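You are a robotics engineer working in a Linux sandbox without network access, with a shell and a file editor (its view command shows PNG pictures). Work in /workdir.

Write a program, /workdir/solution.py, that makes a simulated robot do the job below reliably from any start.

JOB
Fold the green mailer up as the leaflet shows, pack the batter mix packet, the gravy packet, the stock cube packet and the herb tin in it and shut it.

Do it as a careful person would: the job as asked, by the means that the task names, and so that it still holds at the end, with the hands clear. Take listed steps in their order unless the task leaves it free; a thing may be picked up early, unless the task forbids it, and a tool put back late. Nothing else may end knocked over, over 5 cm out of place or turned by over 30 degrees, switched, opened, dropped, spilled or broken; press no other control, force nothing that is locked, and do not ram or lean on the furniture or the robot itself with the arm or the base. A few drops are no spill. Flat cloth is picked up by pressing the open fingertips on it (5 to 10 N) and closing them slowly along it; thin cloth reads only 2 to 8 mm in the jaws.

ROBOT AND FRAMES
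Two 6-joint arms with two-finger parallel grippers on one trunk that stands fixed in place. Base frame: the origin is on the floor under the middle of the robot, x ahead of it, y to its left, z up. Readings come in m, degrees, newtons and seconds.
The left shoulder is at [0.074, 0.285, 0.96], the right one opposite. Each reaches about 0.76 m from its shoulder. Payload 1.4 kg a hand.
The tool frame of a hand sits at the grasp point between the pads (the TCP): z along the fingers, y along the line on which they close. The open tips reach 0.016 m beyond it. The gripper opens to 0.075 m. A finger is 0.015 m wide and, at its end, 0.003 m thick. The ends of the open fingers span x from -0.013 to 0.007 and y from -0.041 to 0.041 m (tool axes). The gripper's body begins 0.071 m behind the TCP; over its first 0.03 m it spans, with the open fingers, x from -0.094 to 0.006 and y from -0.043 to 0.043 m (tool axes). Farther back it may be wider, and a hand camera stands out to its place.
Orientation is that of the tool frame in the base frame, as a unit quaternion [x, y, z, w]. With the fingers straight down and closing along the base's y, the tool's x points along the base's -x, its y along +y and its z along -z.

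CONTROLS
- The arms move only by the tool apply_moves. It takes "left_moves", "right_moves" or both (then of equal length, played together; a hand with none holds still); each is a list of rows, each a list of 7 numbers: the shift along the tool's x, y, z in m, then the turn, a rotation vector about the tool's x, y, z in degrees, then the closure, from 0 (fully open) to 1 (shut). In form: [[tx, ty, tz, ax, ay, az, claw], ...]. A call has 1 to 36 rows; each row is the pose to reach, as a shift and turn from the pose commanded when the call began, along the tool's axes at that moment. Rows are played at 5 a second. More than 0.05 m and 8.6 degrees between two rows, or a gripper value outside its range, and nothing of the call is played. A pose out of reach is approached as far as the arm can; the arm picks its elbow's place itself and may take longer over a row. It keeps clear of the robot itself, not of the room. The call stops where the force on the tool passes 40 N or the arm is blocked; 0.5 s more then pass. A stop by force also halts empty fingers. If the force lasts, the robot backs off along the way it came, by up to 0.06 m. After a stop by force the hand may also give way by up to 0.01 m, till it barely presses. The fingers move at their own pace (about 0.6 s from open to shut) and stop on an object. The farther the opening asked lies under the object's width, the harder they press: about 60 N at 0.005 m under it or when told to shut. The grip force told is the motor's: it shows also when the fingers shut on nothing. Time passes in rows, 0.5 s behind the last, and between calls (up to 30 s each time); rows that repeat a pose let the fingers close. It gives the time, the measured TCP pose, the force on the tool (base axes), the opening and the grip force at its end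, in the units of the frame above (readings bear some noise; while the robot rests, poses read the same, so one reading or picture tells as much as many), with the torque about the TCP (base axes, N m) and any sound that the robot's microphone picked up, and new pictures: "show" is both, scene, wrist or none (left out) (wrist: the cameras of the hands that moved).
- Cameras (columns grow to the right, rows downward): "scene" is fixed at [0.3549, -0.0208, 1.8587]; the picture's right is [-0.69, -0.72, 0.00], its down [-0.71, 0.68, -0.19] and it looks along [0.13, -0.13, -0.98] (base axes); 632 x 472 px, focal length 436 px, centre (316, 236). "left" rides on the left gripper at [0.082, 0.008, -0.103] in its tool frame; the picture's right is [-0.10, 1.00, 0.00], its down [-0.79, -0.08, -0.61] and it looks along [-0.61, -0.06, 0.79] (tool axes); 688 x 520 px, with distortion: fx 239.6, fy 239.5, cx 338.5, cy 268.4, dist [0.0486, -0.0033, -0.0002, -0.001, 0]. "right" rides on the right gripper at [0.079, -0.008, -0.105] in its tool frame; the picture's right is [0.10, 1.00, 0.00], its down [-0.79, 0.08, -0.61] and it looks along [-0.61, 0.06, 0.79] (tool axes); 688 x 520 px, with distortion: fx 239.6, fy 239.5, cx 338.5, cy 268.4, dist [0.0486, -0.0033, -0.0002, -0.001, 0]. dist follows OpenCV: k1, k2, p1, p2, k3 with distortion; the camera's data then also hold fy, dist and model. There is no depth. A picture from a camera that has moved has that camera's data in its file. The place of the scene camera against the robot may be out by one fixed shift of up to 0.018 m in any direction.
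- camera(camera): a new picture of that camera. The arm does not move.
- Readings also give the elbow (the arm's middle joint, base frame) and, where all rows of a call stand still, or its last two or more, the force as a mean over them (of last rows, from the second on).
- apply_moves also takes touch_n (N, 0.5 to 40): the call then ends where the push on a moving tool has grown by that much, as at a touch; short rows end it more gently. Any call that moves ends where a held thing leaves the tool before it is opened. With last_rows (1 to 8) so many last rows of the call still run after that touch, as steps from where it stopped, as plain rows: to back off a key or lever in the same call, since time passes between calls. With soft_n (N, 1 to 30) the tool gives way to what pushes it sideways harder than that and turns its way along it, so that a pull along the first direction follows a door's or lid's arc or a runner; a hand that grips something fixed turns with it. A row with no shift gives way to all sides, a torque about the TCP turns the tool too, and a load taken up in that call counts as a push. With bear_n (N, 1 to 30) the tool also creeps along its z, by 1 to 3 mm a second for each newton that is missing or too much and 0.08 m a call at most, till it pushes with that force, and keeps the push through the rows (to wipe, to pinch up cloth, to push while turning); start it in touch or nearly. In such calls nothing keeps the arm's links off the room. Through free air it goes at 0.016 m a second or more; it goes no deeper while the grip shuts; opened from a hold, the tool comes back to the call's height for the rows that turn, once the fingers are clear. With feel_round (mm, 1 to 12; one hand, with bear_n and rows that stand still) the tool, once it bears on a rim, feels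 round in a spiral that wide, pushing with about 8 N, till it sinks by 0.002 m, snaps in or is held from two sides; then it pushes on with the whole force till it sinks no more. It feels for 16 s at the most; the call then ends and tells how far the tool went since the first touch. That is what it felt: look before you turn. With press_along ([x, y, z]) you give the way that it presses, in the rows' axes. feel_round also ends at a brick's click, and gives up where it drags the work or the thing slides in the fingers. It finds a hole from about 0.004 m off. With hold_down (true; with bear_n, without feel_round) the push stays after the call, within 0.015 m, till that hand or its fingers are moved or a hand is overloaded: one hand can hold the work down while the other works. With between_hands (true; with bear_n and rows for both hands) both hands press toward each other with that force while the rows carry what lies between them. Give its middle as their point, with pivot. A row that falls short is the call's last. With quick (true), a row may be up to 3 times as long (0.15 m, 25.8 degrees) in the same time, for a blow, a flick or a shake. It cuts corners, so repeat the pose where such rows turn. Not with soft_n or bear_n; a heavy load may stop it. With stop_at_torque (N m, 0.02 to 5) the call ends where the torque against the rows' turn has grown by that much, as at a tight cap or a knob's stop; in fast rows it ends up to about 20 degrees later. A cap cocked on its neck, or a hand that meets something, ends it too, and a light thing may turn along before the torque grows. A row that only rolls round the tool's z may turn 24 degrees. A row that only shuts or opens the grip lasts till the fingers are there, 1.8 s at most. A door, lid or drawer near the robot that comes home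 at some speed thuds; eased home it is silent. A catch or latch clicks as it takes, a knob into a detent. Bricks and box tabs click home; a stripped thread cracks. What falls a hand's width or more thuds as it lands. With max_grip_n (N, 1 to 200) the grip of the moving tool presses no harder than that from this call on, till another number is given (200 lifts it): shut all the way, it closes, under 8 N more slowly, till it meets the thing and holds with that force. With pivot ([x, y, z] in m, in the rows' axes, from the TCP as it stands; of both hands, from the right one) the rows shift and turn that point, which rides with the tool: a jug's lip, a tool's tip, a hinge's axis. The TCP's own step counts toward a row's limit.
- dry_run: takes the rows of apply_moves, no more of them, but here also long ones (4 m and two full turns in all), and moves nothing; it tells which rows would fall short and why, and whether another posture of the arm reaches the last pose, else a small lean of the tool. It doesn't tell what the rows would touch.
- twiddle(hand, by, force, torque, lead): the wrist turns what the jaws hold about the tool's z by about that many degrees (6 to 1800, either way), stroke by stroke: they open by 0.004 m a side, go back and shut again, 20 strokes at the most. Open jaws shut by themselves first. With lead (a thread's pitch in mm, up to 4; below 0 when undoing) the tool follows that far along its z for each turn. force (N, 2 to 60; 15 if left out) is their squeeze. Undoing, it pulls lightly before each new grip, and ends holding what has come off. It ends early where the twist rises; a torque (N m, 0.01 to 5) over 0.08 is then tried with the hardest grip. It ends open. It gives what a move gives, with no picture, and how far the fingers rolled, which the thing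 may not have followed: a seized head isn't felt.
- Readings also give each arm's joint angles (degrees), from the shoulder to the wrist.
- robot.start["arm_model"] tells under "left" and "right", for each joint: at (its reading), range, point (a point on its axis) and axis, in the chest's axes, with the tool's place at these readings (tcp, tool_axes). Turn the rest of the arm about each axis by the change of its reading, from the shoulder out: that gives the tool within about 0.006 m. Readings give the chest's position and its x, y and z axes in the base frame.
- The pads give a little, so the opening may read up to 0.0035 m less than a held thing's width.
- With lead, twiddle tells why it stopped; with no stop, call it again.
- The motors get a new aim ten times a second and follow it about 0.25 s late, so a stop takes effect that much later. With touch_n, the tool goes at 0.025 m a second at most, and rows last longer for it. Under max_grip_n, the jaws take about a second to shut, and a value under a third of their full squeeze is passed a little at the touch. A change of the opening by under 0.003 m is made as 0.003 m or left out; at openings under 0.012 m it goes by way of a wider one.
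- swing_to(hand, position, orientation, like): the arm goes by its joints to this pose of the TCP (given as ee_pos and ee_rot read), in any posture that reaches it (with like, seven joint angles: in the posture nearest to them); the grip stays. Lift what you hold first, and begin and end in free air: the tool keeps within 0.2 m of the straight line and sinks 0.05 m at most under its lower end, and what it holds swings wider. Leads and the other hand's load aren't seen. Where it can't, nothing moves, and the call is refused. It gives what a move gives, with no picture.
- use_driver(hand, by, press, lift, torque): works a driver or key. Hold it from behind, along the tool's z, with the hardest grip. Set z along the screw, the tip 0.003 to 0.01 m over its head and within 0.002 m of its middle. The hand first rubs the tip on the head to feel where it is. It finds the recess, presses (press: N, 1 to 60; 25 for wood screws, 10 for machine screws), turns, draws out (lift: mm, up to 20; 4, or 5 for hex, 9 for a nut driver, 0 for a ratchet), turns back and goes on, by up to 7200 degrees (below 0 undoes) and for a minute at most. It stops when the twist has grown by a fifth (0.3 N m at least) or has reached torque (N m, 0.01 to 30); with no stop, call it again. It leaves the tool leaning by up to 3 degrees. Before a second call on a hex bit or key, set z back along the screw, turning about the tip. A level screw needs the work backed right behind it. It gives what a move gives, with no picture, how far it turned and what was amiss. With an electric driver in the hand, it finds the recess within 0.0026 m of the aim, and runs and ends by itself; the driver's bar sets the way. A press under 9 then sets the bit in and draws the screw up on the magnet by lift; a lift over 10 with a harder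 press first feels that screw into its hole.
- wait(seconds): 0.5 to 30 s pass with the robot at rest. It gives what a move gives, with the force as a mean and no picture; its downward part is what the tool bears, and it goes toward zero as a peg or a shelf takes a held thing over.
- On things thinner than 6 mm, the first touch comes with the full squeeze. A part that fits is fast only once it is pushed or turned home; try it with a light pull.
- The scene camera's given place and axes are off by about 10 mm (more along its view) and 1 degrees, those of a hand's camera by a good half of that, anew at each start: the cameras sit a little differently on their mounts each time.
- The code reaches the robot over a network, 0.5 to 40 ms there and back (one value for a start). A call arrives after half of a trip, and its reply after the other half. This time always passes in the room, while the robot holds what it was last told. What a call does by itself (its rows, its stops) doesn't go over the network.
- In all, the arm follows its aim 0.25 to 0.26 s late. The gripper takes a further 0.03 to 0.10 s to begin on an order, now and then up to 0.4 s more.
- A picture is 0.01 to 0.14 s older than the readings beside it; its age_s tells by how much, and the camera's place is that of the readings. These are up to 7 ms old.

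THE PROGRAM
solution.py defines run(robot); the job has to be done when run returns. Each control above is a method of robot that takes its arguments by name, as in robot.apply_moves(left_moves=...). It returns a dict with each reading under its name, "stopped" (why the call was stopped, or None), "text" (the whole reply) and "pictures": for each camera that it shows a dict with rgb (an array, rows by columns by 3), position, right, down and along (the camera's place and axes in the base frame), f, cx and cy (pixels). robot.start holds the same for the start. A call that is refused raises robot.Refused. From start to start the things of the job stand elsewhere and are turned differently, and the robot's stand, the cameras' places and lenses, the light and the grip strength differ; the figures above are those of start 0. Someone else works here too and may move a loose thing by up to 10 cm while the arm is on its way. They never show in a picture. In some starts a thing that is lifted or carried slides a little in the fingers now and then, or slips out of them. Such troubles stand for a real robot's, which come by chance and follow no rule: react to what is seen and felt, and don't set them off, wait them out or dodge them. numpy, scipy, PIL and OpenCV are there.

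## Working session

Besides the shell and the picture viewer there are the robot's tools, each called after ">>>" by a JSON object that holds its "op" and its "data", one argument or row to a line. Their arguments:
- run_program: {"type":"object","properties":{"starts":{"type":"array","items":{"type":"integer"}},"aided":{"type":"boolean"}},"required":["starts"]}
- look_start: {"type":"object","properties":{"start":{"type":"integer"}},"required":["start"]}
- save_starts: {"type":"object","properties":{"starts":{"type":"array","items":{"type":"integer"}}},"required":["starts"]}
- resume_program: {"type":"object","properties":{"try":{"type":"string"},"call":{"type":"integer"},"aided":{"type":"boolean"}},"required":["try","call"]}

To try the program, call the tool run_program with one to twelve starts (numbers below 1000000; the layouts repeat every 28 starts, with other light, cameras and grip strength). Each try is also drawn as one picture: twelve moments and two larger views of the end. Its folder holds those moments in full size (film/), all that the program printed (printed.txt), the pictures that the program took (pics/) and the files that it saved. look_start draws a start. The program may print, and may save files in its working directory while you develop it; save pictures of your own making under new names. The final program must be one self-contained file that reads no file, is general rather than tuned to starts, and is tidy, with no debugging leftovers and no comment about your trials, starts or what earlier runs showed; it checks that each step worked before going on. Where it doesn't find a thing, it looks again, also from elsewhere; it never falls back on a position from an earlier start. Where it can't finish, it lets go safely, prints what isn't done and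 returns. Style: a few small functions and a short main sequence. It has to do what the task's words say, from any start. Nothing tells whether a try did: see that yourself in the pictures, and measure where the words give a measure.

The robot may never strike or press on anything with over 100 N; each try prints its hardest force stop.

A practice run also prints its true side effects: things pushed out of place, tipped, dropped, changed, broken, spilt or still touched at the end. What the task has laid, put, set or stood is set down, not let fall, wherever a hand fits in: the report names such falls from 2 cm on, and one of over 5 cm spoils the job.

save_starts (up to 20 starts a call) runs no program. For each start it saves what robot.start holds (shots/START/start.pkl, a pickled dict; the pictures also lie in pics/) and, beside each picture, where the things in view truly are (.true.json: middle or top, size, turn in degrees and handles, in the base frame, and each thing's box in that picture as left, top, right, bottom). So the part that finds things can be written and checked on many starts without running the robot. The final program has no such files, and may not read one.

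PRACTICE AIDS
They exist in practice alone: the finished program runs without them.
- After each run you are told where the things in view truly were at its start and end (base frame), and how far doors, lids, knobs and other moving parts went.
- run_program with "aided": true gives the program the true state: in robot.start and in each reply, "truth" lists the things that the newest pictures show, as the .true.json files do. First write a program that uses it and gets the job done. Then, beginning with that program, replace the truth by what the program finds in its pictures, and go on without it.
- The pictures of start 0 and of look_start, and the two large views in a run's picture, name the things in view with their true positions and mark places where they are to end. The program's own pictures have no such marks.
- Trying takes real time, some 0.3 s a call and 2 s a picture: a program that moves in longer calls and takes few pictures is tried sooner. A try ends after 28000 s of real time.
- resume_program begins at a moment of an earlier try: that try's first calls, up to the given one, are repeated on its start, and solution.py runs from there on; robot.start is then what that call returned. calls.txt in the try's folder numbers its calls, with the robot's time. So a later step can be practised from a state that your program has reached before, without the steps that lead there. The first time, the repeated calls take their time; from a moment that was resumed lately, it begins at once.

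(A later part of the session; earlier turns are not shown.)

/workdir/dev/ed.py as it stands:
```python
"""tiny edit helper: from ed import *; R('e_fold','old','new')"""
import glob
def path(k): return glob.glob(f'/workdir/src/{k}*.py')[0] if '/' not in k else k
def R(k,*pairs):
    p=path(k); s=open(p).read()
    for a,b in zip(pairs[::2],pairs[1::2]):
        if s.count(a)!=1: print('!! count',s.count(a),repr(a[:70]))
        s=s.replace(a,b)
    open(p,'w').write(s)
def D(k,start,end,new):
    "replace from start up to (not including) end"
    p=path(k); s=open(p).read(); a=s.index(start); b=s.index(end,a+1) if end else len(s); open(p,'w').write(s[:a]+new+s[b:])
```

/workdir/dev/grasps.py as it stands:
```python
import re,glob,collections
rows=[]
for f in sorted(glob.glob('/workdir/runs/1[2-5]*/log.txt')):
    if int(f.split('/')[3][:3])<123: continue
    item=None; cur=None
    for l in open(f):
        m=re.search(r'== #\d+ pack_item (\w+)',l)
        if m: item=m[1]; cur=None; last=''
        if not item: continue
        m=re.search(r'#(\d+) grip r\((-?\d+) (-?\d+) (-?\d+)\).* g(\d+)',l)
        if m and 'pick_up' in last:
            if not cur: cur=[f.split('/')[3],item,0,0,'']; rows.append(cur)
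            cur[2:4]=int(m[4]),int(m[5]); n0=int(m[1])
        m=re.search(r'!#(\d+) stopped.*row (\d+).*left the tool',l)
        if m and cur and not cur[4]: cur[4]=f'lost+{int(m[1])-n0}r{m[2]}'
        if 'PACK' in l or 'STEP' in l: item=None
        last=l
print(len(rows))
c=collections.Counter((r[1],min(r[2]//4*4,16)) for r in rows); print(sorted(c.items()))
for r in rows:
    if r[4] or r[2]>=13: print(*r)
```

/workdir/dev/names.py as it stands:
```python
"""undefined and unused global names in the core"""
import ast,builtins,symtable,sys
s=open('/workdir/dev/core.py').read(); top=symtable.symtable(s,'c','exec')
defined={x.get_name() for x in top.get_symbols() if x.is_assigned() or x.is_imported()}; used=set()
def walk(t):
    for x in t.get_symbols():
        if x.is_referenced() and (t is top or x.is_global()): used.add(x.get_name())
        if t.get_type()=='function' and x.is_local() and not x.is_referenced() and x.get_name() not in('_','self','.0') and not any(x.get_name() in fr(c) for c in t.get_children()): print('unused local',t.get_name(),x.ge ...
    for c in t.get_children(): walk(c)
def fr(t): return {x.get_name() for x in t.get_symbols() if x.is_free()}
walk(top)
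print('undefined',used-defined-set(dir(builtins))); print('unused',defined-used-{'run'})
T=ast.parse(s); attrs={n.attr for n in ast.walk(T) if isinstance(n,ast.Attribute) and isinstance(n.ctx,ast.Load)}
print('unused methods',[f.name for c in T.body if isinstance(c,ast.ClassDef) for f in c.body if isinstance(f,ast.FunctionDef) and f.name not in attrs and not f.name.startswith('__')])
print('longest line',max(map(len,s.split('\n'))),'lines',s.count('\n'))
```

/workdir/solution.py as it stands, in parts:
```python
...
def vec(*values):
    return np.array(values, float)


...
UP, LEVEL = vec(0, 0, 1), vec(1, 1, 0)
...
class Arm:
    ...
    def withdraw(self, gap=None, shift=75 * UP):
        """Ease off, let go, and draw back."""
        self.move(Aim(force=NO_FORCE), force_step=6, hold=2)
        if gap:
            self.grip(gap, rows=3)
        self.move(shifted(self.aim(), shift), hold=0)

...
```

View /workdir/view/stuck190.png

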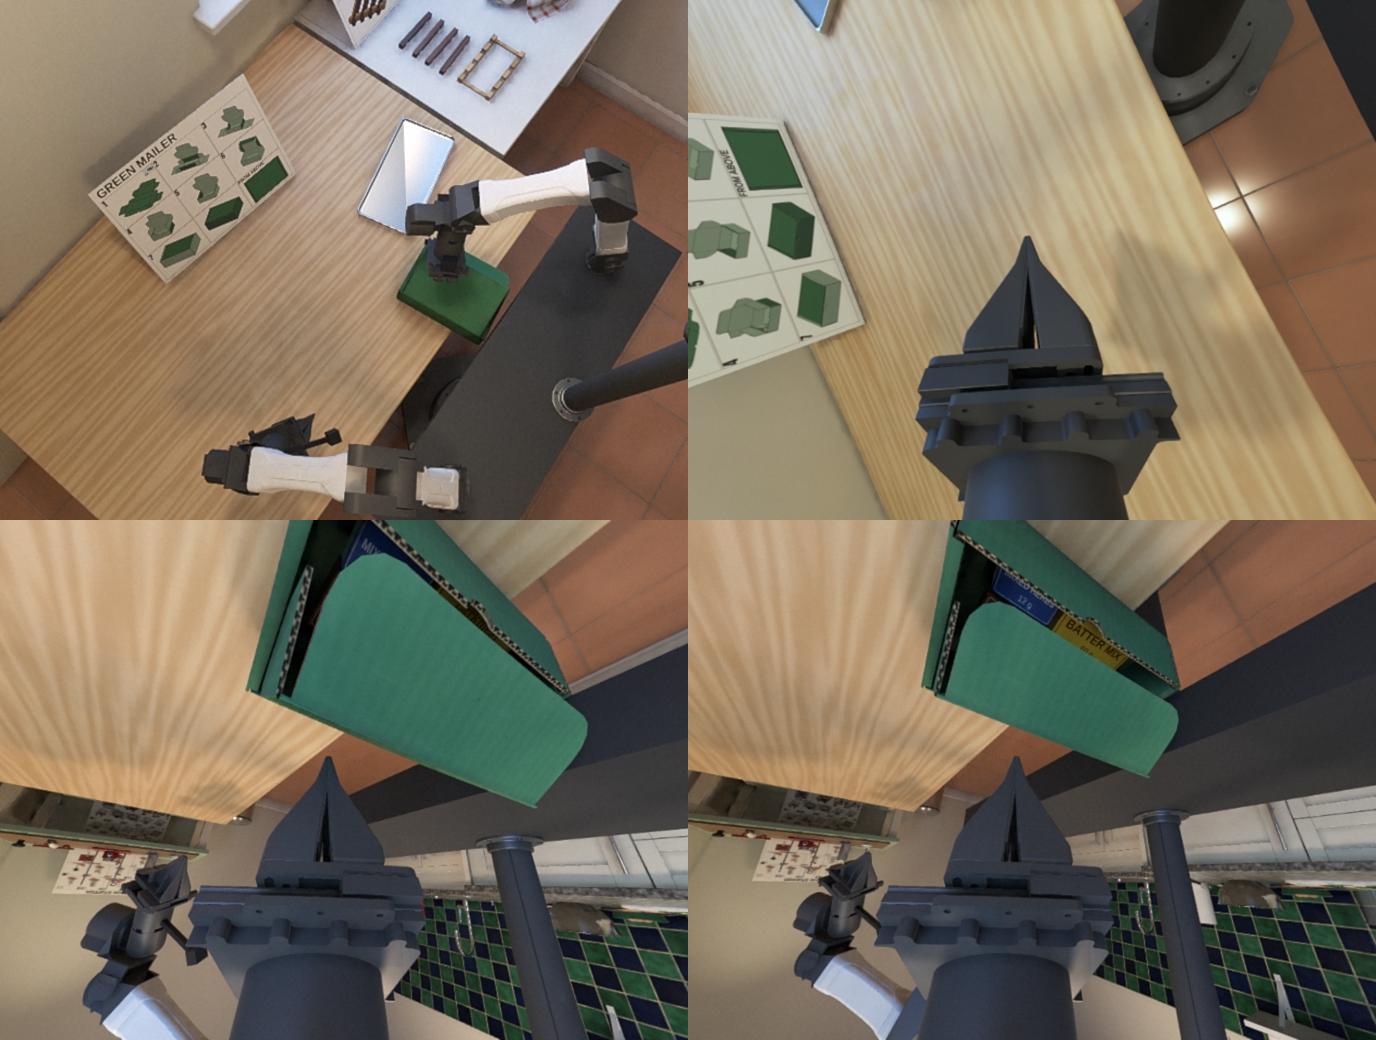

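```bash
cd /workdir; cat dev/seg.sh; ls runs/150_start190; for r in runs/14[01]_start* runs/13[3-9]_start* runs/150_start*; do f=$(ls $r/log*.txt 2>/dev/null | head -1); [ -n "$f" ] && echo "$(basename $r) $(grep -h "hold_right_wall r\|withdraw<swing_lid_shut r" $f | tail -3 | sed -E 's/#[0-9]+ (hold_right_wall|withdraw<swing_lid_shut) //; s/ g0//' | cut -c1-75 | paste -sd'|')"; done | grep "r(" | tail -50
```

```text
# usage: seg.sh RUN_startS FROM TO [exclude regex]
awk -v a=$2 -v b=$3 '{if(match($0,/#[0-9]+/)){n=substr($0,RSTART+1,RLENGTH-1)+0}} n>=a&&n<=b' /workdir/runs/$1/log.txt | grep -vE "${4:-^$}" | sed -E 's/ real=[0-9]+//; s/ err\([^)]*\)//; s/ \(the readings.*//; s/; the commanded.*//' | if [ -z "$ITEMS" ]; then sed -E 's/ (batte|gravy|stock|herb )\([^)]*\)//g'; else cat; fi | cut -c1-170
calls.txt
f
film
film.png
log.txt
pics
printed.txt
solution.py
st
v
140_start145 r(102 26 62) e(2 1 -6) F(3 0 16) |r(116 11 29) e(16 -15 -39) F(0 -1 -1) |r(100 33 142) e(-1 7 -1) F(0 0 -1) M+(-3 1 0 t0) 
140_start152 r(99 26 64) e(-1 1 -4) F(1 0 14) RT=88 RI=91 |r(101 26 66) e(0 1 -2) F(3 0 17) 
140_start157 r(98 24 63) e(-2 -1 -5) F(1 0 15) RT=92 RI=87 |r(100 26 65) e(0 1 -3) F(3 2 19) 
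140_start158 r(102 23 63) e(1 -2 -5) F(3 2 16) |r(103 24 62) e(3 -1 -6) F(3 -1 14) 
140_start160 r(103 22 60) e(3 -3 -8) F(1 0 14) |r(119 19 28) e(15 -12 -40) F(0 0 0) |r(103 39 140) e(-1 8 -3) F(0 1 -1) M+(-4 2 1 t0) gravy(430 138 13 93 0) sto
140_start166 r(99 25 63) e(-2 0 -5) F(1 -2 14) RT=90 RI=89 |r(102 27 65) e(1 2 -3) F(4 0 16) 
140_start171 r(101 24 61) e(1 -1 -7) F(2 0 11) |r(103 21 60) e(2 -4 -8) F(4 -2 16) 
140_start175 r(102 25 63) e(1 0 -5) F(2 -1 14) |r(102 24 62) e(2 -1 -6) F(4 0 14) 
140_start177 r(101 23 62) e(0 -2 -6) F(1 -1 14) |r(101 24 62) e(1 -1 -6) F(2 1 15) 
140_start178 r(99 26 64) e(-1 1 -4) F(0 0 16) RT=94 RI=86 |r(101 26 66) e(1 1 -2) F(2 1 16) 
140_start180 r(102 24 62) e(1 -1 -6) F(0 -1 14) |r(102 25 62) e(2 0 -6) F(1 2 14) 
140_start181 r(101 23 64) e(0 -2 -4) F(3 0 17) RT=83 |r(102 25 64) e(1 0 -4) F(3 0 16) 
141_start145 r(103 24 62) e(3 -1 -6) F(5 -3 14) |r(102 25 61) e(2 0 -7) F(2 -1 14) |r(111 12 32) e(11 -14 -36) F(1 -1 -1) 
141_start156 r(100 23 62) e(-1 -2 -6) F(0 0 14) |r(102 24 62) e(1 -1 -6) F(1 0 13) 
141_start159 r(114 10 24) e(15 -17 -44) F(1 0 -2) |r(98 34 141) e(-1 6 -2) F(1 0 0) M+(-4 2 1 t0) batte(349 232 14 84 0) gravy|r(104 20 60) e(3 -5 -8) F(1 1 14) 
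141_start160 r(103 22 61) e(2 -3 -7) F(1 1 14) |r(118 17 27) e(15 -14 -41) F(1 0 -2) |r(104 37 139) e(0 7 -4) F(0 0 0) M+(-4 0 1 t0) gravy(424 140 13 94 0) stock
141_start161 r(100 23 64) e(0 -2 -4) F(2 0 15) RT=87 RI=93 |r(101 25 63) e(1 0 -5) F(3 1 15) 
141_start162 r(100 24 62) e(0 -1 -6) F(1 -1 14) RT=90 RI=90 |r(102 25 63) e(1 0 -5) F(2 1 15) 
141_start163 r(100 24 62) e(0 -1 -6) F(0 1 14) RT=85 |r(101 26 62) e(1 1 -6) F(2 1 14) 
141_start164 r(103 23 60) e(2 -2 -8) F(2 1 14) |r(113 8 30) e(13 -16 -38) F(1 0 0) |r(99 27 147) e(-1 3 4) F(0 -1 0) M+(-5 1 1 t0) batte(371 208 14 92 0) gravy
141_start165 r(101 24 68) e(1 -1 0) F(5 -1 18) RT=86 RI=94 |r(101 26 66) e(0 1 -2) F(4 0 18) 
141_start167 r(102 20 62) e(1 -5 -6) F(2 -1 14) |r(100 24 62) e(-1 -1 -6) F(2 1 14) 
141_start169 r(101 24 62) e(1 -1 -6) F(0 2 14) |r(100 26 63) e(0 1 -5) F(3 2 16) 
141_start177 r(101 23 63) e(0 -2 -5) F(0 0 14) |r(102 25 62) e(1 0 -6) F(4 1 16) 
137_start132 r(101 25 62) e(0 0 -6) F(1 2 14) |r(102 24 62) e(1 -1 -6) F(1 1 14) 
137_start133 r(96 28 149) e(-4 6 6) F(1 1 0) RW=93 |r(99 26 67) e(-1 1 -1) F(2 1 17) |r(91 28 147) e(-5 4 3) F(0 0 0) RW=93 
137_start134 r(100 25 63) e(0 0 -5) F(0 1 14) |r(101 26 62) e(1 1 -6) F(0 1 15) 
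137_start135 r(100 25 64) e(0 0 -4) F(1 0 15) RT=85 RI=94 |r(102 24 63) e(1 -1 -5) F(4 0 17) 
137_start136 r(100 22 64) e(0 -3 -4) F(3 0 17) RT=89 RI=90 |r(100 24 64) e(0 -1 -4) F(1 0 17) 
137_start137 r(102 23 61) e(1 -2 -7) F(2 -1 13) |r(102 25 61) e(2 0 -7) F(1 -1 15) 
137_start138 r(101 25 63) e(1 0 -5) F(0 0 14) |r(102 24 62) e(2 -1 -6) F(4 -1 16) 
137_start139 r(101 24 63) e(1 -1 -5) F(1 1 14) |r(100 24 63) e(0 -1 -5) F(2 0 15) 
137_start140 r(102 26 64) e(2 1 -4) F(4 0 17) |r(113 14 30) e(14 -12 -38) F(1 0 -1) |r(98 35 142) e(-1 9 -1) F(0 1 -1) M+(-3 2 1 t0) gravy(421 136 13 -90 0) sto
137_start141 r(101 24 62) e(0 -1 -6) F(0 0 14) |r(101 24 62) e(1 -1 -6) F(3 1 17) 
137_start142 r(100 23 64) e(0 -2 -4) F(2 -1 17) RT=93 RI=87 |r(100 25 64) e(0 0 -4) F(3 2 17) 
137_start143 r(103 24 60) e(2 -1 -8) F(2 0 13) |r(115 17 29) e(13 -12 -39) F(1 0 0) |r(100 38 143) e(-3 9 0) F(0 0 0) M+(-2 0 1 t0) 
150_start151 r(101 24 63) e(1 -1 -5) F(1 0 14) |r(102 24 63) e(1 -1 -5) F(2 1 16) 
150_start152 r(102 23 65) e(1 -2 -3) F(4 -2 17) RT=84 RI=95 |r(101 24 64) e(0 -1 -4) F(3 0 17) 
150_start153 r(100 23 64) e(0 -2 -4) F(2 -1 15) |r(101 26 63) e(1 1 -5) F(3 0 16) 
150_start178 r(99 26 62) e(-1 1 -6) F(1 1 15) RT=94 RI=85 |r(101 24 65) e(0 -1 -3) F(4 -1 17) 
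150_start184 r(101 23 63) e(0 -2 -5) F(2 -2 15) RT=86 RI=94 |r(101 25 63) e(1 0 -5) F(2 2 15) 
150_start190 r(100 27 66) e(-1 2 -2) F(1 1 15) |r(94 26 68) e(-7 1 0) F(2 0 5) RW=97 |r(99 26 133) e(-2 1 -10) F(0 -1 -1) M+(13 5 11 t19) Lid=50 Tk=88 RW=88 batt
150_start198 r(98 24 63) e(-2 -1 -5) F(0 2 13) RT=88 RI=91 |r(99 24 63) e(-1 -1 -5) F(0 2 16) RT=94 RI=86 |r(100 24 63) e(0 -1 -5) F(0 0 14) 
150_start201 r(104 25 63) e(3 0 -5) F(3 -1 17) |r(114 10 29) e(14 -14 -39) F(-1 0 0) |r(100 30 140) e(0 5 -3) F(1 -2 -1) M+(-2 0 1 t0) 
150_start204 r(99 22 63) e(-1 -3 -5) F(1 1 14) RT=91 RI=89 |r(102 23 63) e(1 -2 -5) F(2 0 15) 
150_start205 r(116 14 27) e(15 -13 -41) F(0 0 -1) |r(100 36 139) e(0 9 -4) F(1 -1 0) M+(-2 1 1 t0) |r(103 24 60) e(2 -1 -8) F(0 -1 12) 
```

```bash
cd /workdir; grep -c "release_front" runs/150_start*/log.txt; grep -h "grip_front<release\|release_front" runs/150_start205/log.txt | head -12 | cut -c1-150; python3 dev/grasps.py 150 2>&1 | tail -45 | cut -c1-170
```

```text
runs/150_start151/log.txt:4
runs/150_start152/log.txt:5
runs/150_start153/log.txt:2
runs/150_start178/log.txt:5
runs/150_start184/log.txt:3
runs/150_start190/log.txt:2
runs/150_start198/log.txt:2
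runs/150_start201/log.txt:6
runs/150_start204/log.txt:2
runs/150_start205/log.txt:2
#886 withdraw<release_front l(-77 -68 115) e(0 4 -2) F(0 -1 -1) g30 Lid=-1 
#935 withdraw<release_front r(64 -60 123) e(-7 7 7) F(0 1 -1) g30 Lid=-1 gravy(417 162 13 -87 0) 
375
[(('batte', -4), 1), (('batte', 0), 29), (('batte', 4), 41), (('batte', 8), 12), (('batte', 12), 4), (('batte', 16), 6), (('gravy', 0), 29), (('gravy', 4), 50), (('gravy'
123_start65 batte 17 49 
127_start62 gravy 5 41 lost+1r5
127_start68 stock 15 35 
127_start69 herb 13 41 
128_start57 gravy 23 0 
128_start57 gravy 18 41 
128_start61 herb 13 40 
128_start66 herb 13 42 
128_start78 herb 13 40 
128_start79 batte 13 47 
131_start69 herb 13 41 
131_start77 stock 13 35 
131_start87 stock 4 33 lost+1r5
131_start91 gravy 15 43 
131_start93 batte 17 49 
132_start100 herb 14 41 
132_start73 herb 11 40 lost+1r5
132_start81 herb 15 40 
137_start133 herb 16 40 
137_start134 herb 5 40 lost+1r5
137_start135 gravy 7 42 lost+2r14
137_start135 batte 17 47 
137_start136 herb 15 40 
137_start137 batte 25 0 
137_start137 batte 3 47 lost+1r5
137_start140 herb 3 40 lost+1r5
139_start152 gravy 28 0 
140_start157 batte 15 48 
140_start158 batte 16 47 
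140_start177 herb 19 0 
140_start178 batte 8 47 lost+1r5
140_start178 batte 15 47 
140_start178 herb 15 42 lost+2r6
140_start180 stock 17 33 
141_start162 herb 25 1 
141_start162 herb 13 39 
141_start167 herb 4 40 lost+1r5
141_start177 batte 17 49 
144_start184 herb 17 41 
```

```bash
cd /workdir; bash dev/seg.sh 150_start205 340 480 'travel<|bear_down|grip_front' | cut -c1-150
```

```text
#345 crease_side r(135 -7 108) e(1 3 0) F(1 -1 -1) g29 RO=77 
#346 crease_side r(250 -27 127) e(0 3 -3) F(0 0 -1) g0 RT=1 RI=1 
#349 LOOK sr 0.82 at(369 184 -87) RO~30/37
== #349 set_back right 0 t=486
#351 LOOK r 0.82 d(-1 0 2)
#353 set_back r(122 112 122) e(1 0 -1) F(1 -3 0) g0 
#357 set_back r(120 86 127) e(-1 1 -1) F(-1 3 1) g0 B=88 
#358 set_back r(203 104 139) e(2 6 -3) F(-1 2 1) g0 
#361 LOOK sr 0.85 at(368 184 -87) B~89/88 RO~29/37
#363 LOOK r 0.88 d(0 0 1)
#364 roll_side r(209 -38 73) e(2 -3 -2) F(1 0 1) g74 
#370 roll_side r(126 -11 60) e(8 -5 -4) F(3 -1 2) g74 RO=46 
#376 roll_side r(84 11 69) e(-19 22 41) F(3 0 22) g47 RO=90 RI=-2 
#377 squeeze_side r(88 11 67) e(-15 21 39) F(2 0 13) g32 RBe=90 RT=5 RI=4 
#378 withdraw<fold_side r(88 11 67) e(-15 21 39) F(2 -1 12) g32 
#380 withdraw<fold_side r(150 -7 105) e(-3 3 2) F(-2 2 1) g75 RBe=88 RO=49 RT=17 
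#383 LOOK sr 0.81 at(369 185 -87) RO~46/49
== #383 fold_side right 1 t=526
#385 LOOK r 0.76 d(0 1 0)
#386 roll_side r(183 -30 78) e(2 -3 -3) F(0 0 0) g75 
#391 roll_side r(122 -11 56) e(4 -5 -8) F(0 0 -1) g75 
#397 roll_side r(113 -6 37) e(10 6 8) F(5 -2 9) g47 RO=60 RT=48 RI=15 
#398 squeeze_side r(107 -5 40) e(4 5 12) F(3 -1 6) g39 RFe=88 RO=71 RI=10 
#399 grip r(108 -6 41) e(5 4 13) F(4 1 6) g38
#400 squeeze_side r(101 -6 44) e(-2 4 14) F(3 -1 5) g38 RO=81 RT=44 RI=7 
#401 grip r(101 -7 39) e(-2 3 9) F(2 -2 3) g45 RO=77 RT=49 RI=10
#403 squeeze_side r(105 -8 42) e(2 2 6) F(-1 1 3) g45 RO=71 
#404 grip r(105 -8 43) e(2 2 7) F(-1 1 4) g40 RO=73 RT=44
#405 grip r(104 -8 45) e(1 2 9) F(1 2 6) g38 RO=75 RT=42 RI=7
#406 squeeze_side r(101 -8 44) e(-2 2 14) F(4 -1 5) g38 RO=81 RT=44 
#407 grip r(102 -9 39) e(-1 1 9) F(2 -1 3) g45 RO=77 RT=49 RI=10
#409 squeeze_side r(104 -8 42) e(1 2 6) F(-2 1 3) g45 RO=72 RT=46 
#410 grip r(103 -9 43) e(0 1 7) F(0 1 3) g40 RO=75 RT=44
#411 grip r(102 -9 46) e(-1 1 10) F(1 2 6) g37 RO=78 RT=38 RI=7
#412 squeeze_side r(102 -9 46) e(-1 1 16) F(3 0 6) g37 RO=82 RT=42 RI=4 
#413 grip r(105 -10 38) e(2 0 8) F(4 -1 3) g44 RO=74 RT=52 RI=12
#415 squeeze_side r(104 -9 42) e(1 1 6) F(-1 2 4) g44 RT=46 RI=10 
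#416 grip r(102 -9 43) e(-1 1 7) F(-1 2 4) g40 RO=76 RT=42
#417 grip r(100 -8 47) e(-3 2 11) F(0 2 6) g36 RO=81 RT=37 RI=3
   !#418 GAP 7
#418 squeeze_side r(100 -9 49) e(-3 1 19) F(3 -1 6) g36 RO=86 
#419 grip r(105 -11 38) e(2 -1 8) F(3 -2 4) g44 RO=75 RT=50 RI=12
#421 squeeze_side r(107 -11 41) e(4 -1 5) F(0 0 5) g44 RO=71 RT=47 RI=10 
#422 grip r(103 -11 43) e(0 -1 7) F(0 0 4) g39 RO=76 RT=42
#423 grip r(101 -10 46) e(-2 0 10) F(0 1 5) g37 RO=80 RT=38 RI=5
#424 squeeze_side r(102 -11 44) e(-1 -1 14) F(3 -1 7) g38 RO=82 RT=44 
#425 grip r(105 -13 37) e(2 -3 7) F(3 -2 5) g45 RO=75 RT=52 RI=12
#427 squeeze_side r(106 -13 40) e(3 -3 4) F(-1 -1 4) g45 RO=72 RT=46 RI=10 
#428 grip r(103 -13 42) e(0 -3 6) F(-1 1 5) g39 RO=77 RT=42
#429 grip r(102 -11 47) e(-1 -1 11) F(1 1 6) g36 RO=80 RT=38 RI=3
   !#430 GAP 6
#430 squeeze_side r(101 -12 49) e(-2 -2 19) F(4 -2 7) g36 RBe=90 RO=89 RT=33 RI=1 
#431 grip r(104 -14 37) e(1 -4 7) F(2 -2 3) g44 RO=77 RT=50 RI=10
#433 squeeze_side r(105 -14 40) e(2 -4 4) F(-2 -1 4) g44 RBe=88 RO=73 RT=46 
#434 grip r(103 -14 42) e(0 -4 6) F(0 -1 4) g39 RO=77 RT=42 RI=8
#437 withdraw<fold_side r(148 -9 113) e(-5 1 2) F(-2 2 1) g75 RO=50 RT=28 RI=3 
#440 LOOK sr 0.81 at(369 184 -88) RO~46/50
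== #440 fold_side right 2 t=612
#442 LOOK r 0.72 d(0 1 0)
#443 roll_side r(181 -28 79) e(1 -1 -1) F(0 0 1) g75 RO=52 
#448 roll_side r(124 -13 57) e(6 -7 -7) F(4 0 1) g75 RBe=90 RO=90 RT=43 
#454 roll_side r(98 -9 34) e(-5 3 5) F(0 -1 4) g46 RT=100 RI=44 
#455 squeeze_side r(91 -8 32) e(-12 2 4) F(2 -1 1) g32 RI=48 
#456 grip r(95 -8 31) e(-8 2 3) F(4 -1 2) g21 RT=95 RI=65
#457 squeeze_side r(100 -9 34) e(-3 1 4) F(6 -1 3) g16 RFe=92 RT=71 RI=102 
   !#458 right hand out of reach, approached as f row 1 (row 1: the arm can't take that pose from this posture; short by 0.0 m and 4.0 degrees)
#460 grip r(99 -9 32) e(-4 1 2) F(3 -2 1) g23 RFe=90 RT=77 RI=91
#462 squeeze_side r(98 -11 36) e(-5 -1 0) F(-4 1 -1) g23 RO=88 RI=83 
#463 grip r(100 -11 36) e(-3 -1 0) F(-2 0 0) g15 RI=93
#464 grip r(102 -10 36) e(-1 0 0) F(-1 0 1) g10 RO=90 RT=69 RI=110
   !#465 heard click, click
#465 squeeze_side r(102 -13 33) e(-1 -3 3) F(7 -3 2) g12 RT=83 RI=97 
   !#466 right hand out of reach, approached as f row 1 (row 1: the arm can't take that pose from this posture; short by 0.0 m and 3.0 degrees)
#468 grip r(105 -12 29) e(2 -2 -1) F(3 -1 0) g19
#470 squeeze_side r(101 -10 34) e(-2 0 -2) F(-3 1 0) g19 
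#471 grip r(102 -10 33) e(-1 0 -3) F(-2 1 0) g10
#477 LOOK sr 0.86 at(369 184 -88) RFe~81/90 RBe~81/90 RO~91/90
```

```bash
cd /workdir; cat dev/grasps.py | head -30; ITEMS=1 bash dev/seg.sh 150_start205 660 690 'LOOK' | cut -c1-170; echo; ITEMS=1 bash dev/seg.sh 150_start184 576 600 'LOOK' | cut -c1-170
```

```text
import re,glob,collections
rows=[]
for f in sorted(glob.glob('/workdir/runs/1[2-5]*/log.txt')):
    if int(f.split('/')[3][:3])<123: continue
    item=None; cur=None
    for l in open(f):
        m=re.search(r'== #\d+ pack_item (\w+)',l)
        if m: item=m[1]; cur=None; last=''
        if not item: continue
        m=re.search(r'#(\d+) grip r\((-?\d+) (-?\d+) (-?\d+)\).* g(\d+)',l)
        if m and 'pick_up' in last:
            if not cur: cur=[f.split('/')[3],item,0,0,'']; rows.append(cur)
            cur[2:4]=int(m[4]),int(m[5]); n0=int(m[1])
        m=re.search(r'!#(\d+) stopped.*row (\d+).*left the tool',l)
        if m and cur and not cur[4]: cur[4]=f'lost+{int(m[1])-n0}r{m[2]}'
        if 'PACK' in l or 'STEP' in l: item=None
        last=l
print(len(rows))
c=collections.Counter((r[1],min(r[2]//4*4,16)) for r in rows); print(sorted(c.items()))
for r in rows:
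    if r[4] or r[2]>=13: print(*r)
#660 travel<close_in r(310 -95 68) e(0 1 0) F(0 2 0) g51 stock(288 -246 13 106 0) 
#661 FIND r stock 0.94/0.79 at(321 -107 22 13)
#663 FIND r stock 0.93/0.78 at(320 -108 22 13)
#666 lower r(314 -106 41) e(0 3 -1) F(0 0 1) g51 
#671 lower r(320 -108 2) e(0 0 -2) F(0 0 1) g51 
#672 shut_at r(320 -108 3) e(0 0 -2) F(-1 0 0) g51 
#673 grip r(320 -109 3) e(0 -1 -2) F(0 1 0) g33
   !#674 stopped stopped in row 5 (right hand): the held thing left the tool
#675 pick_up r(320 -110 58) e(0 -2 -1) F(-1 0 -2) g13 stock(292 -243 13 104 0) 
PACK #683 stock False true(320 -101 12 y12 t0)
== #683 pack_item stock 1 t=949
#685 FIND r stock 0.00/0.00
#687 FIND r stock 0.97/0.92 at(321 -106 22 12)
#689 FIND r stock 0.92/0.80 at(317 -102 22 12)

#576 FIND r gravy 0.80/0.76 at(330 74 24 -2)
#577 FIND s gravy 0.94/0.87 at(326 81 24 0)
#579 FIND r gravy 0.84/0.64 at(329 83 24 -4)
#582 lower r(335 83 40) e(0 1 -1) F(0 -1 0) g59 
#587 lower r(329 83 4) e(0 0 0) F(1 1 4) g59 
#588 shut_at r(329 83 5) e(0 0 -1) F(0 0 3) g59 
#589 grip r(329 83 5) e(0 0 -1) F(2 0 0) g42
   !#590 stopped stopped in row 5 (right hand): the held thing left the tool
#591 pick_up r(329 80 58) e(0 -3 -3) F(1 1 -1) g22 gravy(476 -259 14 85 0) 
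PACK #599 gravy False true(328 82 13 y-6 t0)
== #599 pack_item gravy 1 t=852
```

```bash
cd /workdir; sed -n '55,300p' src/f_pack.py
```

```text
    length, width, height = item.size
    lying, standing = (fit_top(view, rig.lens(view), item, Top(vec(*near.place[:2], size[2] + 3), near.rot, size), reach)
                       for size in (item.size, (length, height, width)))
    if lying.score < 0.7 < standing.score and standing.score > lying.score + 0.17:
        return standing
    return lying if lying.score > 0.55 else None


LOOKOUTS = (((400, -130, 170), (60, 20, 15)), ((260, -340, 190), (30, 30, 28)), ((500, -240, 190), (0, 0, 30)),
            ((280, -200, 190), (-25, -25, -10)), ((330, 0, 190), (50, 50, 15)), ((350, -300, 190), (-30, -30, 20)))


def search(rig, item, first=0):
    """Look for an item all over the table, from one place after another, asking less and less of how plainly it shows."""
    best, enough = Top(None), 0.86
    for place, leaning in LOOKOUTS[first:] + LOOKOUTS[:first]:
        rig.right.travel(rig.local(Aim(vec(*place), lean(*leaning), FULL_GAP)))
        for camera in ('right', 'scene'):
            top = find(rig, rig.view(camera), item, rig.local(Top(vec(470, -90, 0))), (330, 510))
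            if top and top.score > best.score:
                best = top
            if best.score > enough:
                return best
            enough -= 0.03
    raise Unfinished(f"the {item.name} isn't to be seen")


# ---------------------------------------------------------------- packing

EASY_REACH, SLOT_REACH = 535, 592


def astride_item(arm, place, rolls, crosswise, gap):
    """The jaws at a place, as near upright as the arm's reach and the room allow; None if it is out of reach.

    Beside the mailer, a wrist rolled far inward is shunned: on the way there its camera sweeps past the lid.
    """
    def cost(option):
        tilt, cross, aim = option
        by_mailer = (arm.crowding([aim]) - arm.crowding([aim], False)) * (gap > 0)
        inward = max(arm.plain_joints(aim)[5] - 50, 0) * (place[1] > -60)
        return abs(tilt - 12) + 3 * abs(cross) + inward + (by_mailer + arm.crowding([shifted(aim, 60 * UP)], False)) / 10

    def in_reach(option):
        return all(joint_room(arm.plain_joints(shifted(option[2], height * UP))) > 4 for height in (0, 60))

    options = [(tilt, cross, Aim(place, turn(heading(roll) * cross) @ lean(roll, roll, tilt), gap))
               for roll in rolls for cross in crosswise for tilt in range(-12, 37, 4)]
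    return min(filter(in_reach, options), key=cost, default=[None])[-1]


def hooking(arm, top):
    """The shut fingers laid over an item's far edge."""
    yaw, (_, bearing) = atan(top.rot[1, 0], top.rot[0, 0]), arm.from_shoulder(top.place)
    quarters = round((bearing - yaw) / 90)
    away = np.clip(yaw + 90 * quarters, bearing - 15, bearing + 15)
    return Aim(top.place + heading(away) * (top.size[quarters % 2] / 2 + 11) - 5 * UP, lean(away + 85, away, 55), 0)


def taking(arm, top):
    """The open jaws astride an item or, if it is too far off for that, the shut ones behind it."""
    yaw = atan(top.rot[1, 0], top.rot[0, 0])
    place = vec(*top.place[:2], max(top.size[2] - 26, 4))
    return astride_item(arm, place, (yaw, yaw + 180), (-14, -8, -4, 0, 4, 8), max(top.size[1], 34) + 17) or hooking(arm, top)


def drawn_in(arm, aim):
    """Where fingers that are hooked over an item draw it to."""
    return shifted(aim, min(arm.from_shoulder(aim.place)[0] - EASY_REACH, 90) * unit(-aim.rot[:, 2] * LEVEL))


def room_left(arm, shape, aim):
    """How near to the mailer the arm comes while it takes an item by an aim."""
    stations = [aim, shifted(aim, 60 * UP)] + ([] if aim.gap else [drawn_in(arm, aim)])
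    balls = [arm_balls(arm.hand, arm.plain_joints(station), aim.gap) for station in stations]
    return min(min(shape.distance(middles) - radii) for middles, radii in balls)


def packing_spot(rig, top):
    """The place nearest the right arm at which the mailer leaves it room to take an item, were that even a bit farther off."""
    arm, angles = rig.right, rig.tracker.angles()
    aims = [taking(arm, shifted(top, farther * heading(arm.from_shoulder(top.place)[1]))) for farther in (0, 15)]
    return max((vec(rig.spot[0], y, TABLE) for y in range(65, 250, 20)),
               key=lambda spot: min(45, *(room_left(arm, Shape(angles, spot, SQUARE_ON), aim) for aim in aims)))


def is_in_the_way(rig, top, aim):
    return room_left(rig.right, rig.tracker.shape(), aim) < 18 and not lies_at(rig, packing_spot(rig, top))


def close_in(rig, item, top):
    """Go over an item till the hand's camera shows it right below, unless the mailer's walls hide it from there.

    Gives its top and the aim that takes it, or no aim if the mailer has to be moved first.
    """
    for slack in (10, 13, 18, 24, 24):
        aim = taking(rig.right, top)
        if not is_inside(top) and is_in_the_way(rig, top, aim):
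            return top, None
        rig.right.travel(shifted(aim, 25 * UP - (60 if is_inside(top) else 40) * aim.rot[:, 2]))
        last, top = top, find(rig, rig.view('right'), item, top, (150, 150))
        if not top and is_inside(last):
            return last, aim
        if not top:
            break
        if np.linalg.norm(top.place - last.place) < slack and abs(turn_between(last.rot, top.rot)[2]) < 0.8 * slack:
            return top, Aim(aim.place + top.place - last.place, top.rot @ last.rot.T @ aim.rot, aim.gap)
    raise Stopped(f"the {item.name} isn't where it was seen")


def lower(arm, aim):
    """Go down along the fingers till they touch, or what they hold does. Gives their height."""
    arm.move(shifted(aim, 10 * UP - 28 * aim.rot[:, 2]), step=15, track=2, hold=3)
    arm.move(aim, Aim(force=-UP), step=6, track=2, most=1)
    return arm.felt_place()[2]


def draw_nearer(arm, aim):
    lower(arm, aim)
    arm.move(Aim(force=-2.5 * UP), Aim(drawn_in(arm, aim).place), step=8, track=3, most=2)
    arm.withdraw()


def pick_up(arm, item, top, aim):
    """Take an item by its sides.

    Jaws that hold the tray's rim too go again above it; jaws that came down on the rim go again narrower and deeper.
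    """
    def shut_at(level, **options):
        arm.move(Aim(vec(*aim.place[:2], level), force=NO_FORCE), **options)
        arm.grip(0, 12)

    height = lower(arm, aim)
    shut_at(height + 2, keep=True)
    if arm.opening() > top.size[1] + 2.5:
        arm.grip(aim.gap, rows=3)
        shut_at(min(height + 11, top.size[2] - 2), track=2, hold=3)
    elif arm.is_carrying() and height > aim.place[2] + 6:
        arm.grip(arm.opening() + 5, rows=3)
        arm.move(Aim(aim.place), Aim(force=-UP), step=6, track=2, most=1)
        shut_at(arm.felt_place()[2] + 2, keep=True)
    if not item.size[2] - 5 < arm.opening() < item.size[1] + 3:
        raise Stopped(f'the jaws missed the {item.name}')
    arm.rig.set_in[item] = False
    arm.move(shifted(arm.aim(), -95 * aim.rot[:, 2] if is_inside(top) else 55 * UP), step=15)


def set_down(arm, aim):
    """Lower what the jaws hold, and let go if it rests on something low. Tells whether it was set down."""
    if lower(arm, aim) > 48 or not arm.is_carrying():
        return False
    arm.withdraw(arm.opening() + 10, -100 * aim.rot[:, 2])
    return True


def carry_in(rig, item):
    """Carry an item to its slot and set it down, the hand leaning away from the lid."""
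    arm, slot = rig.right, vec(*item.slot, CARD + 1)
    if arm.from_shoulder(slot)[0] > SLOT_REACH:
        bring_to(rig, vec(rig.spot[0], 110, TABLE))
    aim = astride_item(arm, slot, [180], [-14 * (slot[1] > 0)], 0) or Aim(slot, lean(180, 150, 30), 0)
    for goal in (Aim(vec(min(arm.aim().place[0], 190), -10, 110), aim.rot, 0), shifted(aim, 10 * UP - 100 * aim.rot[:, 2])):
        arm.travel(goal)
        if not arm.is_carrying():
            return False
    rig.glance('right')
    return set_down(arm, aim)


def look_inside(rig):
    rig.right.travel(Aim(vec(10, -10, 115), lean(180, 175, 14), FULL_GAP))
    return rig.glance('right')


def is_inside(top):
    return all(abs(top.place[:2]) < (100, 66))


def reach_for(rig, item, effort):
    """Find an item, bring it and the mailer within reach, and go over it."""
    top = item in rig.set_in and find(rig, look_inside(rig), item, Top(UP), (75, 51))
    if top and is_inside(top):
        return close_in(rig, item, top)
    top = search(rig, item, effort)
    for _ in range(5):
        spot = packing_spot(rig, top)
        if not lies_at(rig, spot) or not rig.set_in:
            bring_to(rig, spot)
            look_inside(rig)
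            top = search(rig, item, effort)
        top, aim = close_in(rig, item, top)
        if aim and aim.gap:
            return top, aim
        if aim:
            draw_nearer(rig.right, aim)
            top = search(rig, item, effort)
    raise Stopped(f'the {item.name} is out of reach')


def pack_item(rig, item, effort):
    """Take an item to its slot. If it can't be set down there, put it back."""
    arm, (top, aim) = rig.right, reach_for(rig, item, effort)
    source = Aim(rig.to_base(aim.place) - TABLE * UP, rig.axes() @ aim.rot, 0)
    pick_up(arm, item, top, aim)
    try:
        rig.set_in[item] = carry_in(rig, item)
    finally:
        if arm.is_carrying():
            arm.move(Aim(vec(*arm.aim().place[:2], 115), force=NO_FORCE))
            arm.travel(shifted(rig.local(source), 110 * UP))
            set_down(arm, rig.local(source))
    if not rig.set_in[item]:
        raise Stopped(f"the {item.name} didn't get to its place")


def is_packed(rig, item):
    """Whether an item was set down in the mailer, and lies clear of where the wings and the tuck flap come down."""
    if not rig.set_in.get(item):
        return False
    view = look_inside(rig)
    top = find(rig, view, item, Top(UP), (75, 51))
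    if top:
        half = abs(top.rot) @ top.size / 2
        return abs(top.place[0]) + half[0] < 91 and -58 < top.place[1] - half[1] < 50
    inside = likeness(view, rig.lens(view), item, Top(24 * UP), (96, 63))
    return np.sum(inside > 0) * CELL ** 2 > 0.35 * item.size[0] * item.size[1]


def pack(rig):
    """Pack first what is easy to reach, and at the end see that none has been pushed aside."""
    def remoteness(item):
        aim = taking(rig.right, search(rig, item))
        return 0 if aim.gap else rig.right.from_shoulder(aim.place)[0]

    for item in [*sorted(ITEMS, key=remoteness), *ITEMS]:
        until(rig, lambda: is_packed(rig, item), pack_item, item)
    rig.right.stand_back()
    rig.spot = BEST_SPOT
```

```bash
cd /workdir; cat > dev/e151.py <<'EOF'
from ed import *
R('e',"""    arm.withdraw(shift=140 * UP)
    rig.right.withdraw()
""","""    rig.right.withdraw(shift=vec(60, 0, 55))
    arm.withdraw(shift=140 * UP)
""",
'''    """Fold the tuck flap under with one finger, carry the lid down with both in the jaws, and press it home."""
''','''    """Fold the tuck flap under with one finger, carry the lid down with both in the jaws, and press it home.

    The hand on the wall leaves first, and sideways, as its fingertips may be under the lid's edge.
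    """
''')
EOF
cd dev; python3 e151.py; cd ..; diff -r src_150 src; python3 dev/names.py | tail -4; cat src/[a-z]_*.py > solution.py; python3 -c "import ast;ast.parse(open('solution.py').read())"; grep -nE "truth|open\(|pickle|TODO|DEBUG" solution.py; cp solution.py sol_151.py; cp -r src src_151; wc -l solution.py; head -30 solution.py
```

```text
diff -r src_150/e_fold.py src/e_fold.py
699c699,702
<     """Fold the tuck flap under with one finger, carry the lid down with both in the jaws, and press it home."""
---
>     """Fold the tuck flap under with one finger, carry the lid down with both in the jaws, and press it home.
> 
>     The hand on the wall leaves first, and sideways, as its fingertips may be under the lid's edge.
>     """
730a734
>     rig.right.withdraw(shift=vec(60, 0, 55))
732d735
<     rig.right.withdraw()
undefined set()
unused {'name', 'bound'}
unused methods []
longest line 132 lines 2027
2030 solution.py
"""Fold the green mailer, pack the three packets and the herb tin in it, and shut it.

A model of the mailer's panels is fitted to the pictures. The fit tells where the mailer
lies, how far each crease is folded, and how far the arms are off their readings. Each
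step is planned from that fit, checked with new pictures, and repeated if it fell short.

Lengths are in mm, angles in degrees and forces in N. In the mailer's frame the origin
lies on the table under the middle of its floor, x points to its right wall and y to its lid.
"""
import re
from collections import Counter, namedtuple
from contextlib import suppress

import cv2
import numpy as np
from scipy.ndimage import map_coordinates
from scipy.optimize import least_squares
from scipy.spatial.distance import cdist
from scipy.spatial.transform import Rotation

TABLE = 740.0
SIDE = {'left': -1, 'right': 1}
OTHER = {'left': 'right', 'right': 'left'}


class Unfinished(Exception):
    """A step that can't be done."""


class Stopped(Exception):
```

>>> {"op": "run_program", "data": {
  "starts": [206,207,208,209,210,211,212,213,214,215,216,217]
}}

```text
start 206: the program ran to its end; ended at 1524 s after 1096 calls; force stops 0; side effects: none; picture: runs/151_start206/film.png
truly, at the start (base frame, m): green mailer middle [0.368, 0.188, 0.741], turned -89.0 degrees; batter mix packet middle [0.471, -0.13, 0.755], turned 116.0 degrees; green mailer inside top [0.372, 0.188, 0.743], turned -89.0 degrees; gravy packet middle [0.539, -0.101, 0.754], turned 111.0 degrees; stock cube packet middle [0.608, -0.073, 0.753], turned 115.0 degrees; herb tin middle [0.676, -0.045, 0.754], turned 110.0 degrees; green mailer front wall middle [0.269, 0.186, 0.741], turned to 0.0 degrees (shut 90.0, open 0.0); green mailer right inner wall middle [0.372, -0.024, 0.741], turned to 0.0 degrees (shut 90.0, open 0.0); green mailer right front ear middle [0.273, 0.051, 0.741], turned to -0.0 degrees (shut 90.0, open 0.0); green mailer right outer wall middle [0.371,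 0.047, 0.741], turned to 0.0 degrees (shut 90.0, open 0.0); green mailer right wall top middle [0.371, 0.011, 0.741], turned to 0.0 degrees (shut 90.0, open 0.0); green mailer back wall middle [0.467, 0.19, 0.741], turned to -0.0 degrees (shut 90.0, open 0.0); green mailer left front ear middle [0.268, 0.321, 0.741], turned to -0.0 degrees (shut 90.0, open 0.0); green mailer right back ear middle [0.468, 0.055, 0.741], turned to 0.0 degrees (shut 90.0, open 0.0); green mailer left outer wall middle [0.365, 0.329, 0.741], turned to 0.0 degrees (shut 90.0, open 0.0); green mailer left wall top middle [0.365, 0.365, 0.741], turned to 0.0 degrees (shut 90.0, open 0.0)
truly, at the end (base frame, m): green mailer left wall top middle [0.376, 0.297, 0.807], turned to 80.4 degrees (shut 90.0, open 0.0); green mailer left outer wall middle [0.376, 0.3, 0.774], turned to 89.7 degrees (shut 90.0, open 0.0); green mailer left lid wing middle [0.376, 0.289, 0.78], turned to 89.1 degrees (shut 90.0, open 0.0); green mailer left inner wall middle [0.376, 0.293, 0.776], turned to 98.8 degrees (shut 90.0, open 0.0); green mailer right wall top middle [0.386, 0.087, 0.807], turned to 83.6 degrees (shut 90.0, open 0.0); green mailer right outer wall middle [0.386, 0.083, 0.774], turned to 89.6 degrees (shut 90.0, open 0.0); green mailer right lid wing middle [0.385, 0.095, 0.78], turned to 89.1 degrees (shut 90.0, open 0.0); green mailer right inner wall middle [0.385, 0.091, 0.775], turned to 95.7 degrees (shut 90.0, open 0.0); green mailer lid middle [0.381, 0.192, 0.804], turned to 90.9 degrees (shut 90.0, open 0.0); green mailer front wall middle [0.314, 0.189, 0.774], turned to 89.2 degrees (shut 90.0, open 0.0); green mailer tuck flap middle [0.317, 0.189, 0.773], turned to 88.8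 degrees (shut 90.0, open 0.0); green mailer back wall middle [0.447, 0.195, 0.774], turned to 91.2 degrees (shut 90.0, open 0.0); small steel tray middle [0.571, -0.088, 0.746], turned 113.0 degrees
truly, parts that move: green mailer front wall turns from 90 (shut) to 0 (open) degrees: 0 at the start, 0 to 151.6 on the way, 89.2 at the end; green mailer right inner wall turns from 90 (shut) to 0 (open) degrees: 0 at the start, 0 to 110.6 on the way, 95.7 at the end; green mailer right front ear turns from 90 (shut) to 0 (open) degrees: -0 at the start, -46 to 157.1 on the way, 89.6 at the end; green mailer right outer wall turns from 90 (shut) to 0 (open) degrees: 0 at the start, 0 to 90.4 on the way, 89.6 at the end; green mailer right wall top turns from 90 (shut) to 0 (open) degrees: 0 at the start, 0 to 94.9 on the way, 83.6 at the end; green mailer back wall turns from 90 (shut) to 0 (open) degrees: -0 at the start, -0 to 153.6 on the way, 91.2 at the end; green mailer left front ear turns from 90 (shut) to 0 (open) degrees: -0 at the start, -46 to 157.7 on the way, 89.6 at the end; green mailer right back ear turns from 90 (shut) to 0 (open) degrees: 0 at the start, -46.7 to 157.5 on the way, 90 at the end
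The mailer is folded, packed and shut.

start 207: the program ran to its end; ended at 1348 s after 983 calls; force stops 0; side effects: none; picture: runs/151_start207/film.png
truly, at the start (base frame, m): green mailer middle [0.302, 0.125, 0.741], turned -92.0 degrees; batter mix packet middle [0.468, -0.428, 0.755], turned -157.0 degrees; green mailer inside top [0.306, 0.125, 0.743], turned -92.0 degrees; gravy packet middle [0.443, -0.359, 0.754], turned -162.0 degrees; stock cube packet middle [0.418, -0.289, 0.753], turned -158.0 degrees; herb tin middle [0.393, -0.219, 0.754], turned -163.0 degrees; green mailer right outer wall middle [0.297, -0.016, 0.741], turned to 0.0 degrees (shut 90.0, open 0.0); green mailer right wall top middle [0.296, -0.052, 0.741], turned to 0.0 degrees (shut 90.0, open 0.0); small steel tray middle [0.431, -0.327, 0.746], turned -160.0 degrees; green mailer right front ear middle [0.2, -0.007, 0.741], turned to -0.0 degrees (shut 90.0, open 0.0); green mailer right inner wall middle [0.295, -0.087, 0.741], turned to 0.0 degrees (shut 90.0, open 0.0); green mailer right back ear middle [0.395, -0.013, 0.741], turned to 0.0 degrees (shut 90.0, open 0.0); green mailer front wall middle [0.203, 0.128, 0.741], turned to 0.0 degrees (shut 90.0, open 0.0); green mailer back wall middle [0.401, 0.122, 0.741], turned to -0.0 degrees (shut 90.0, open 0.0); green mailer right lid wing middle [0.496, -0.003, 0.741], turned to 0.0 degrees (shut 90.0, open 0.0); green mailer lid middle [0.498, 0.119, 0.741], turned to 0.0 degrees (shut 90.0, open 0.0)
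truly, at the end (base frame, m): green mailer left wall top middle [0.389, 0.289, 0.807], turned to 82.4 degrees (shut 90.0, open 0.0); green mailer left lid wing middle [0.389, 0.282, 0.78], turned to 89.1 degrees (shut 90.0, open 0.0); green mailer left outer wall middle [0.389, 0.293, 0.774], turned to 89.6 degrees (shut 90.0, open 0.0); green mailer left inner wall middle [0.39, 0.286, 0.775], turned to 96.9 degrees (shut 90.0, open 0.0); green mailer right wall top middle [0.396, 0.079, 0.807], turned to 83.4 degrees (shut 90.0, open 0.0); green mailer right outer wall middle [0.396, 0.076, 0.774], turned to 89.6 degrees (shut 90.0, open 0.0); green mailer right inner wall middle [0.396, 0.083, 0.775], turned to 95.9 degrees (shut 90.0, open 0.0); green mailer right lid wing middle [0.395, 0.088, 0.78], turned to 90.7 degrees (shut 90.0, open 0.0); green mailer lid middle [0.393, 0.184, 0.804], turned to 90.8 degrees (shut 90.0, open 0.0); green mailer front wall middle [0.326, 0.182, 0.774], turned to 89.2 degrees (shut 90.0, open 0.0); green mailer tuck flap middle [0.329, 0.182, 0.773], turned to 88.8 degrees (shut 90.0, open 0.0); green mailer back wall middle [0.458, 0.186, 0.774], turned to 91.2 degrees (shut 90.0, open 0.0); small steel tray middle [0.431, -0.326, 0.746], turned -160.0 degrees
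truly, parts that move: green mailer right outer wall turns from 90 (shut) to 0 (open) degrees: 0 at the start, -0.1 to 90.4 on the way, 89.6 at the end; green mailer right wall top turns from 90 (shut) to 0 (open) degrees: 0 at the start, 0 to 98.9 on the way, 83.4 at the end; green mailer right front ear turns from 90 (shut) to 0 (open) degrees: -0 at the start, -52.2 to 160.1 on the way, 89.6 at the end; green mailer right inner wall turns from 90 (shut) to 0 (open) degrees: 0 at the start, 0 to 102.6 on the way, 95.9 at the end; green mailer right back ear turns from 90 (shut) to 0 (open) degrees: 0 at the start, -34.5 to 158.4 on the way, 90 at the end; green mailer front wall turns from 90 (shut) to 0 (open) degrees: 0 at the start, 0 to 153.3 on the way, 89.2 at the end; green mailer back wall turns from 90 (shut) to 0 (open) degrees: -0 at the start, -0 to 150.1 on the way, 91.2 at the end; green mailer right lid wing turns from 90 (shut) to 0 (open) degrees: 0 at the start, 0 to 157.5 on the way, 90.7 at the end
Stopped in pack_item: the jaws missed the gravy packet
The mailer is folded, packed and shut.

start 208: the program ran to its end; ended at 1508 s after 1091 calls; force stops 0; side effects: none; picture: runs/151_start208/film.png
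truly, at the start (base frame, m): green mailer middle [0.46, 0.294, 0.741], turned -121.0 degrees; batter mix packet middle [0.398, -0.112, 0.755], turned 111.0 degrees; green mailer inside top [0.464, 0.292, 0.743], turned -121.0 degrees; gravy packet middle [0.468, -0.089, 0.754], turned 106.0 degrees; stock cube packet middle [0.539, -0.066, 0.753], turned 110.0 degrees; herb tin middle [0.609, -0.044, 0.754], turned 105.0 degrees; green mailer right front ear middle [0.307, 0.229, 0.741], turned to -0.0 degrees (shut 90.0, open 0.0); green mailer right wall top middle [0.369, 0.143, 0.741], turned to 0.0 degrees (shut 90.0, open 0.0); green mailer right inner wall middle [0.351, 0.112, 0.741], turned to 0.0 degrees (shut 90.0, open 0.0); green mailer right outer wall middle [0.388, 0.173, 0.741], turned to 0.0 degrees (shut 90.0, open 0.0); green mailer front wall middle [0.376, 0.345, 0.741], turned to 0.0 degrees (shut 90.0, open 0.0); green mailer right back ear middle [0.475, 0.128, 0.741], turned to 0.0 degrees (shut 90.0, open 0.0); green mailer back wall middle [0.545, 0.243, 0.741], turned to -0.0 degrees (shut 90.0, open 0.0); pot stand frame middle [0.605, -0.565, 0.749], turned -90.0 degrees; green mailer right lid wing middle [0.568, 0.089, 0.741], turned to 0.0 degrees (shut 90.0, open 0.0); green mailer left front ear middle [0.446, 0.46, 0.741], turned to -0.0 degrees (shut 90.0, open 0.0)
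truly, at the end (base frame, m): green mailer left wall top middle [0.37, 0.297, 0.807], turned to 82.1 degrees (shut 90.0, open 0.0); green mailer left outer wall middle [0.37, 0.3, 0.774], turned to 89.6 degrees (shut 90.0, open 0.0); green mailer left lid wing middle [0.37, 0.289, 0.78], turned to 89.7 degrees (shut 90.0, open 0.0); green mailer left inner wall middle [0.37, 0.293, 0.775], turned to 97.2 degrees (shut 90.0, open 0.0); green mailer right wall top middle [0.383, 0.087, 0.807], turned to 84.0 degrees (shut 90.0, open 0.0); green mailer right outer wall middle [0.383, 0.083, 0.774], turned to 89.6 degrees (shut 90.0, open 0.0); green mailer right inner wall middle [0.383, 0.091, 0.775], turned to 95.3 degrees (shut 90.0, open 0.0); green mailer right lid wing middle [0.382, 0.095, 0.78], turned to 89.9 degrees (shut 90.0, open 0.0); green mailer lid middle [0.377, 0.192, 0.804], turned to 90.9 degrees (shut 90.0, open 0.0); green mailer front wall middle [0.31, 0.188, 0.774], turned to 89.2 degrees (shut 90.0, open 0.0); green mailer tuck flap middle [0.313, 0.188, 0.773], turned to 88.8 degrees (shut 90.0, open 0.0); small steel tray middle [0.501, -0.079, 0.746], turned 108.0 degrees; green mailer back wall middle [0.442, 0.196, 0.774], turned to 91.2 degrees (shut 90.0, open 0.0)
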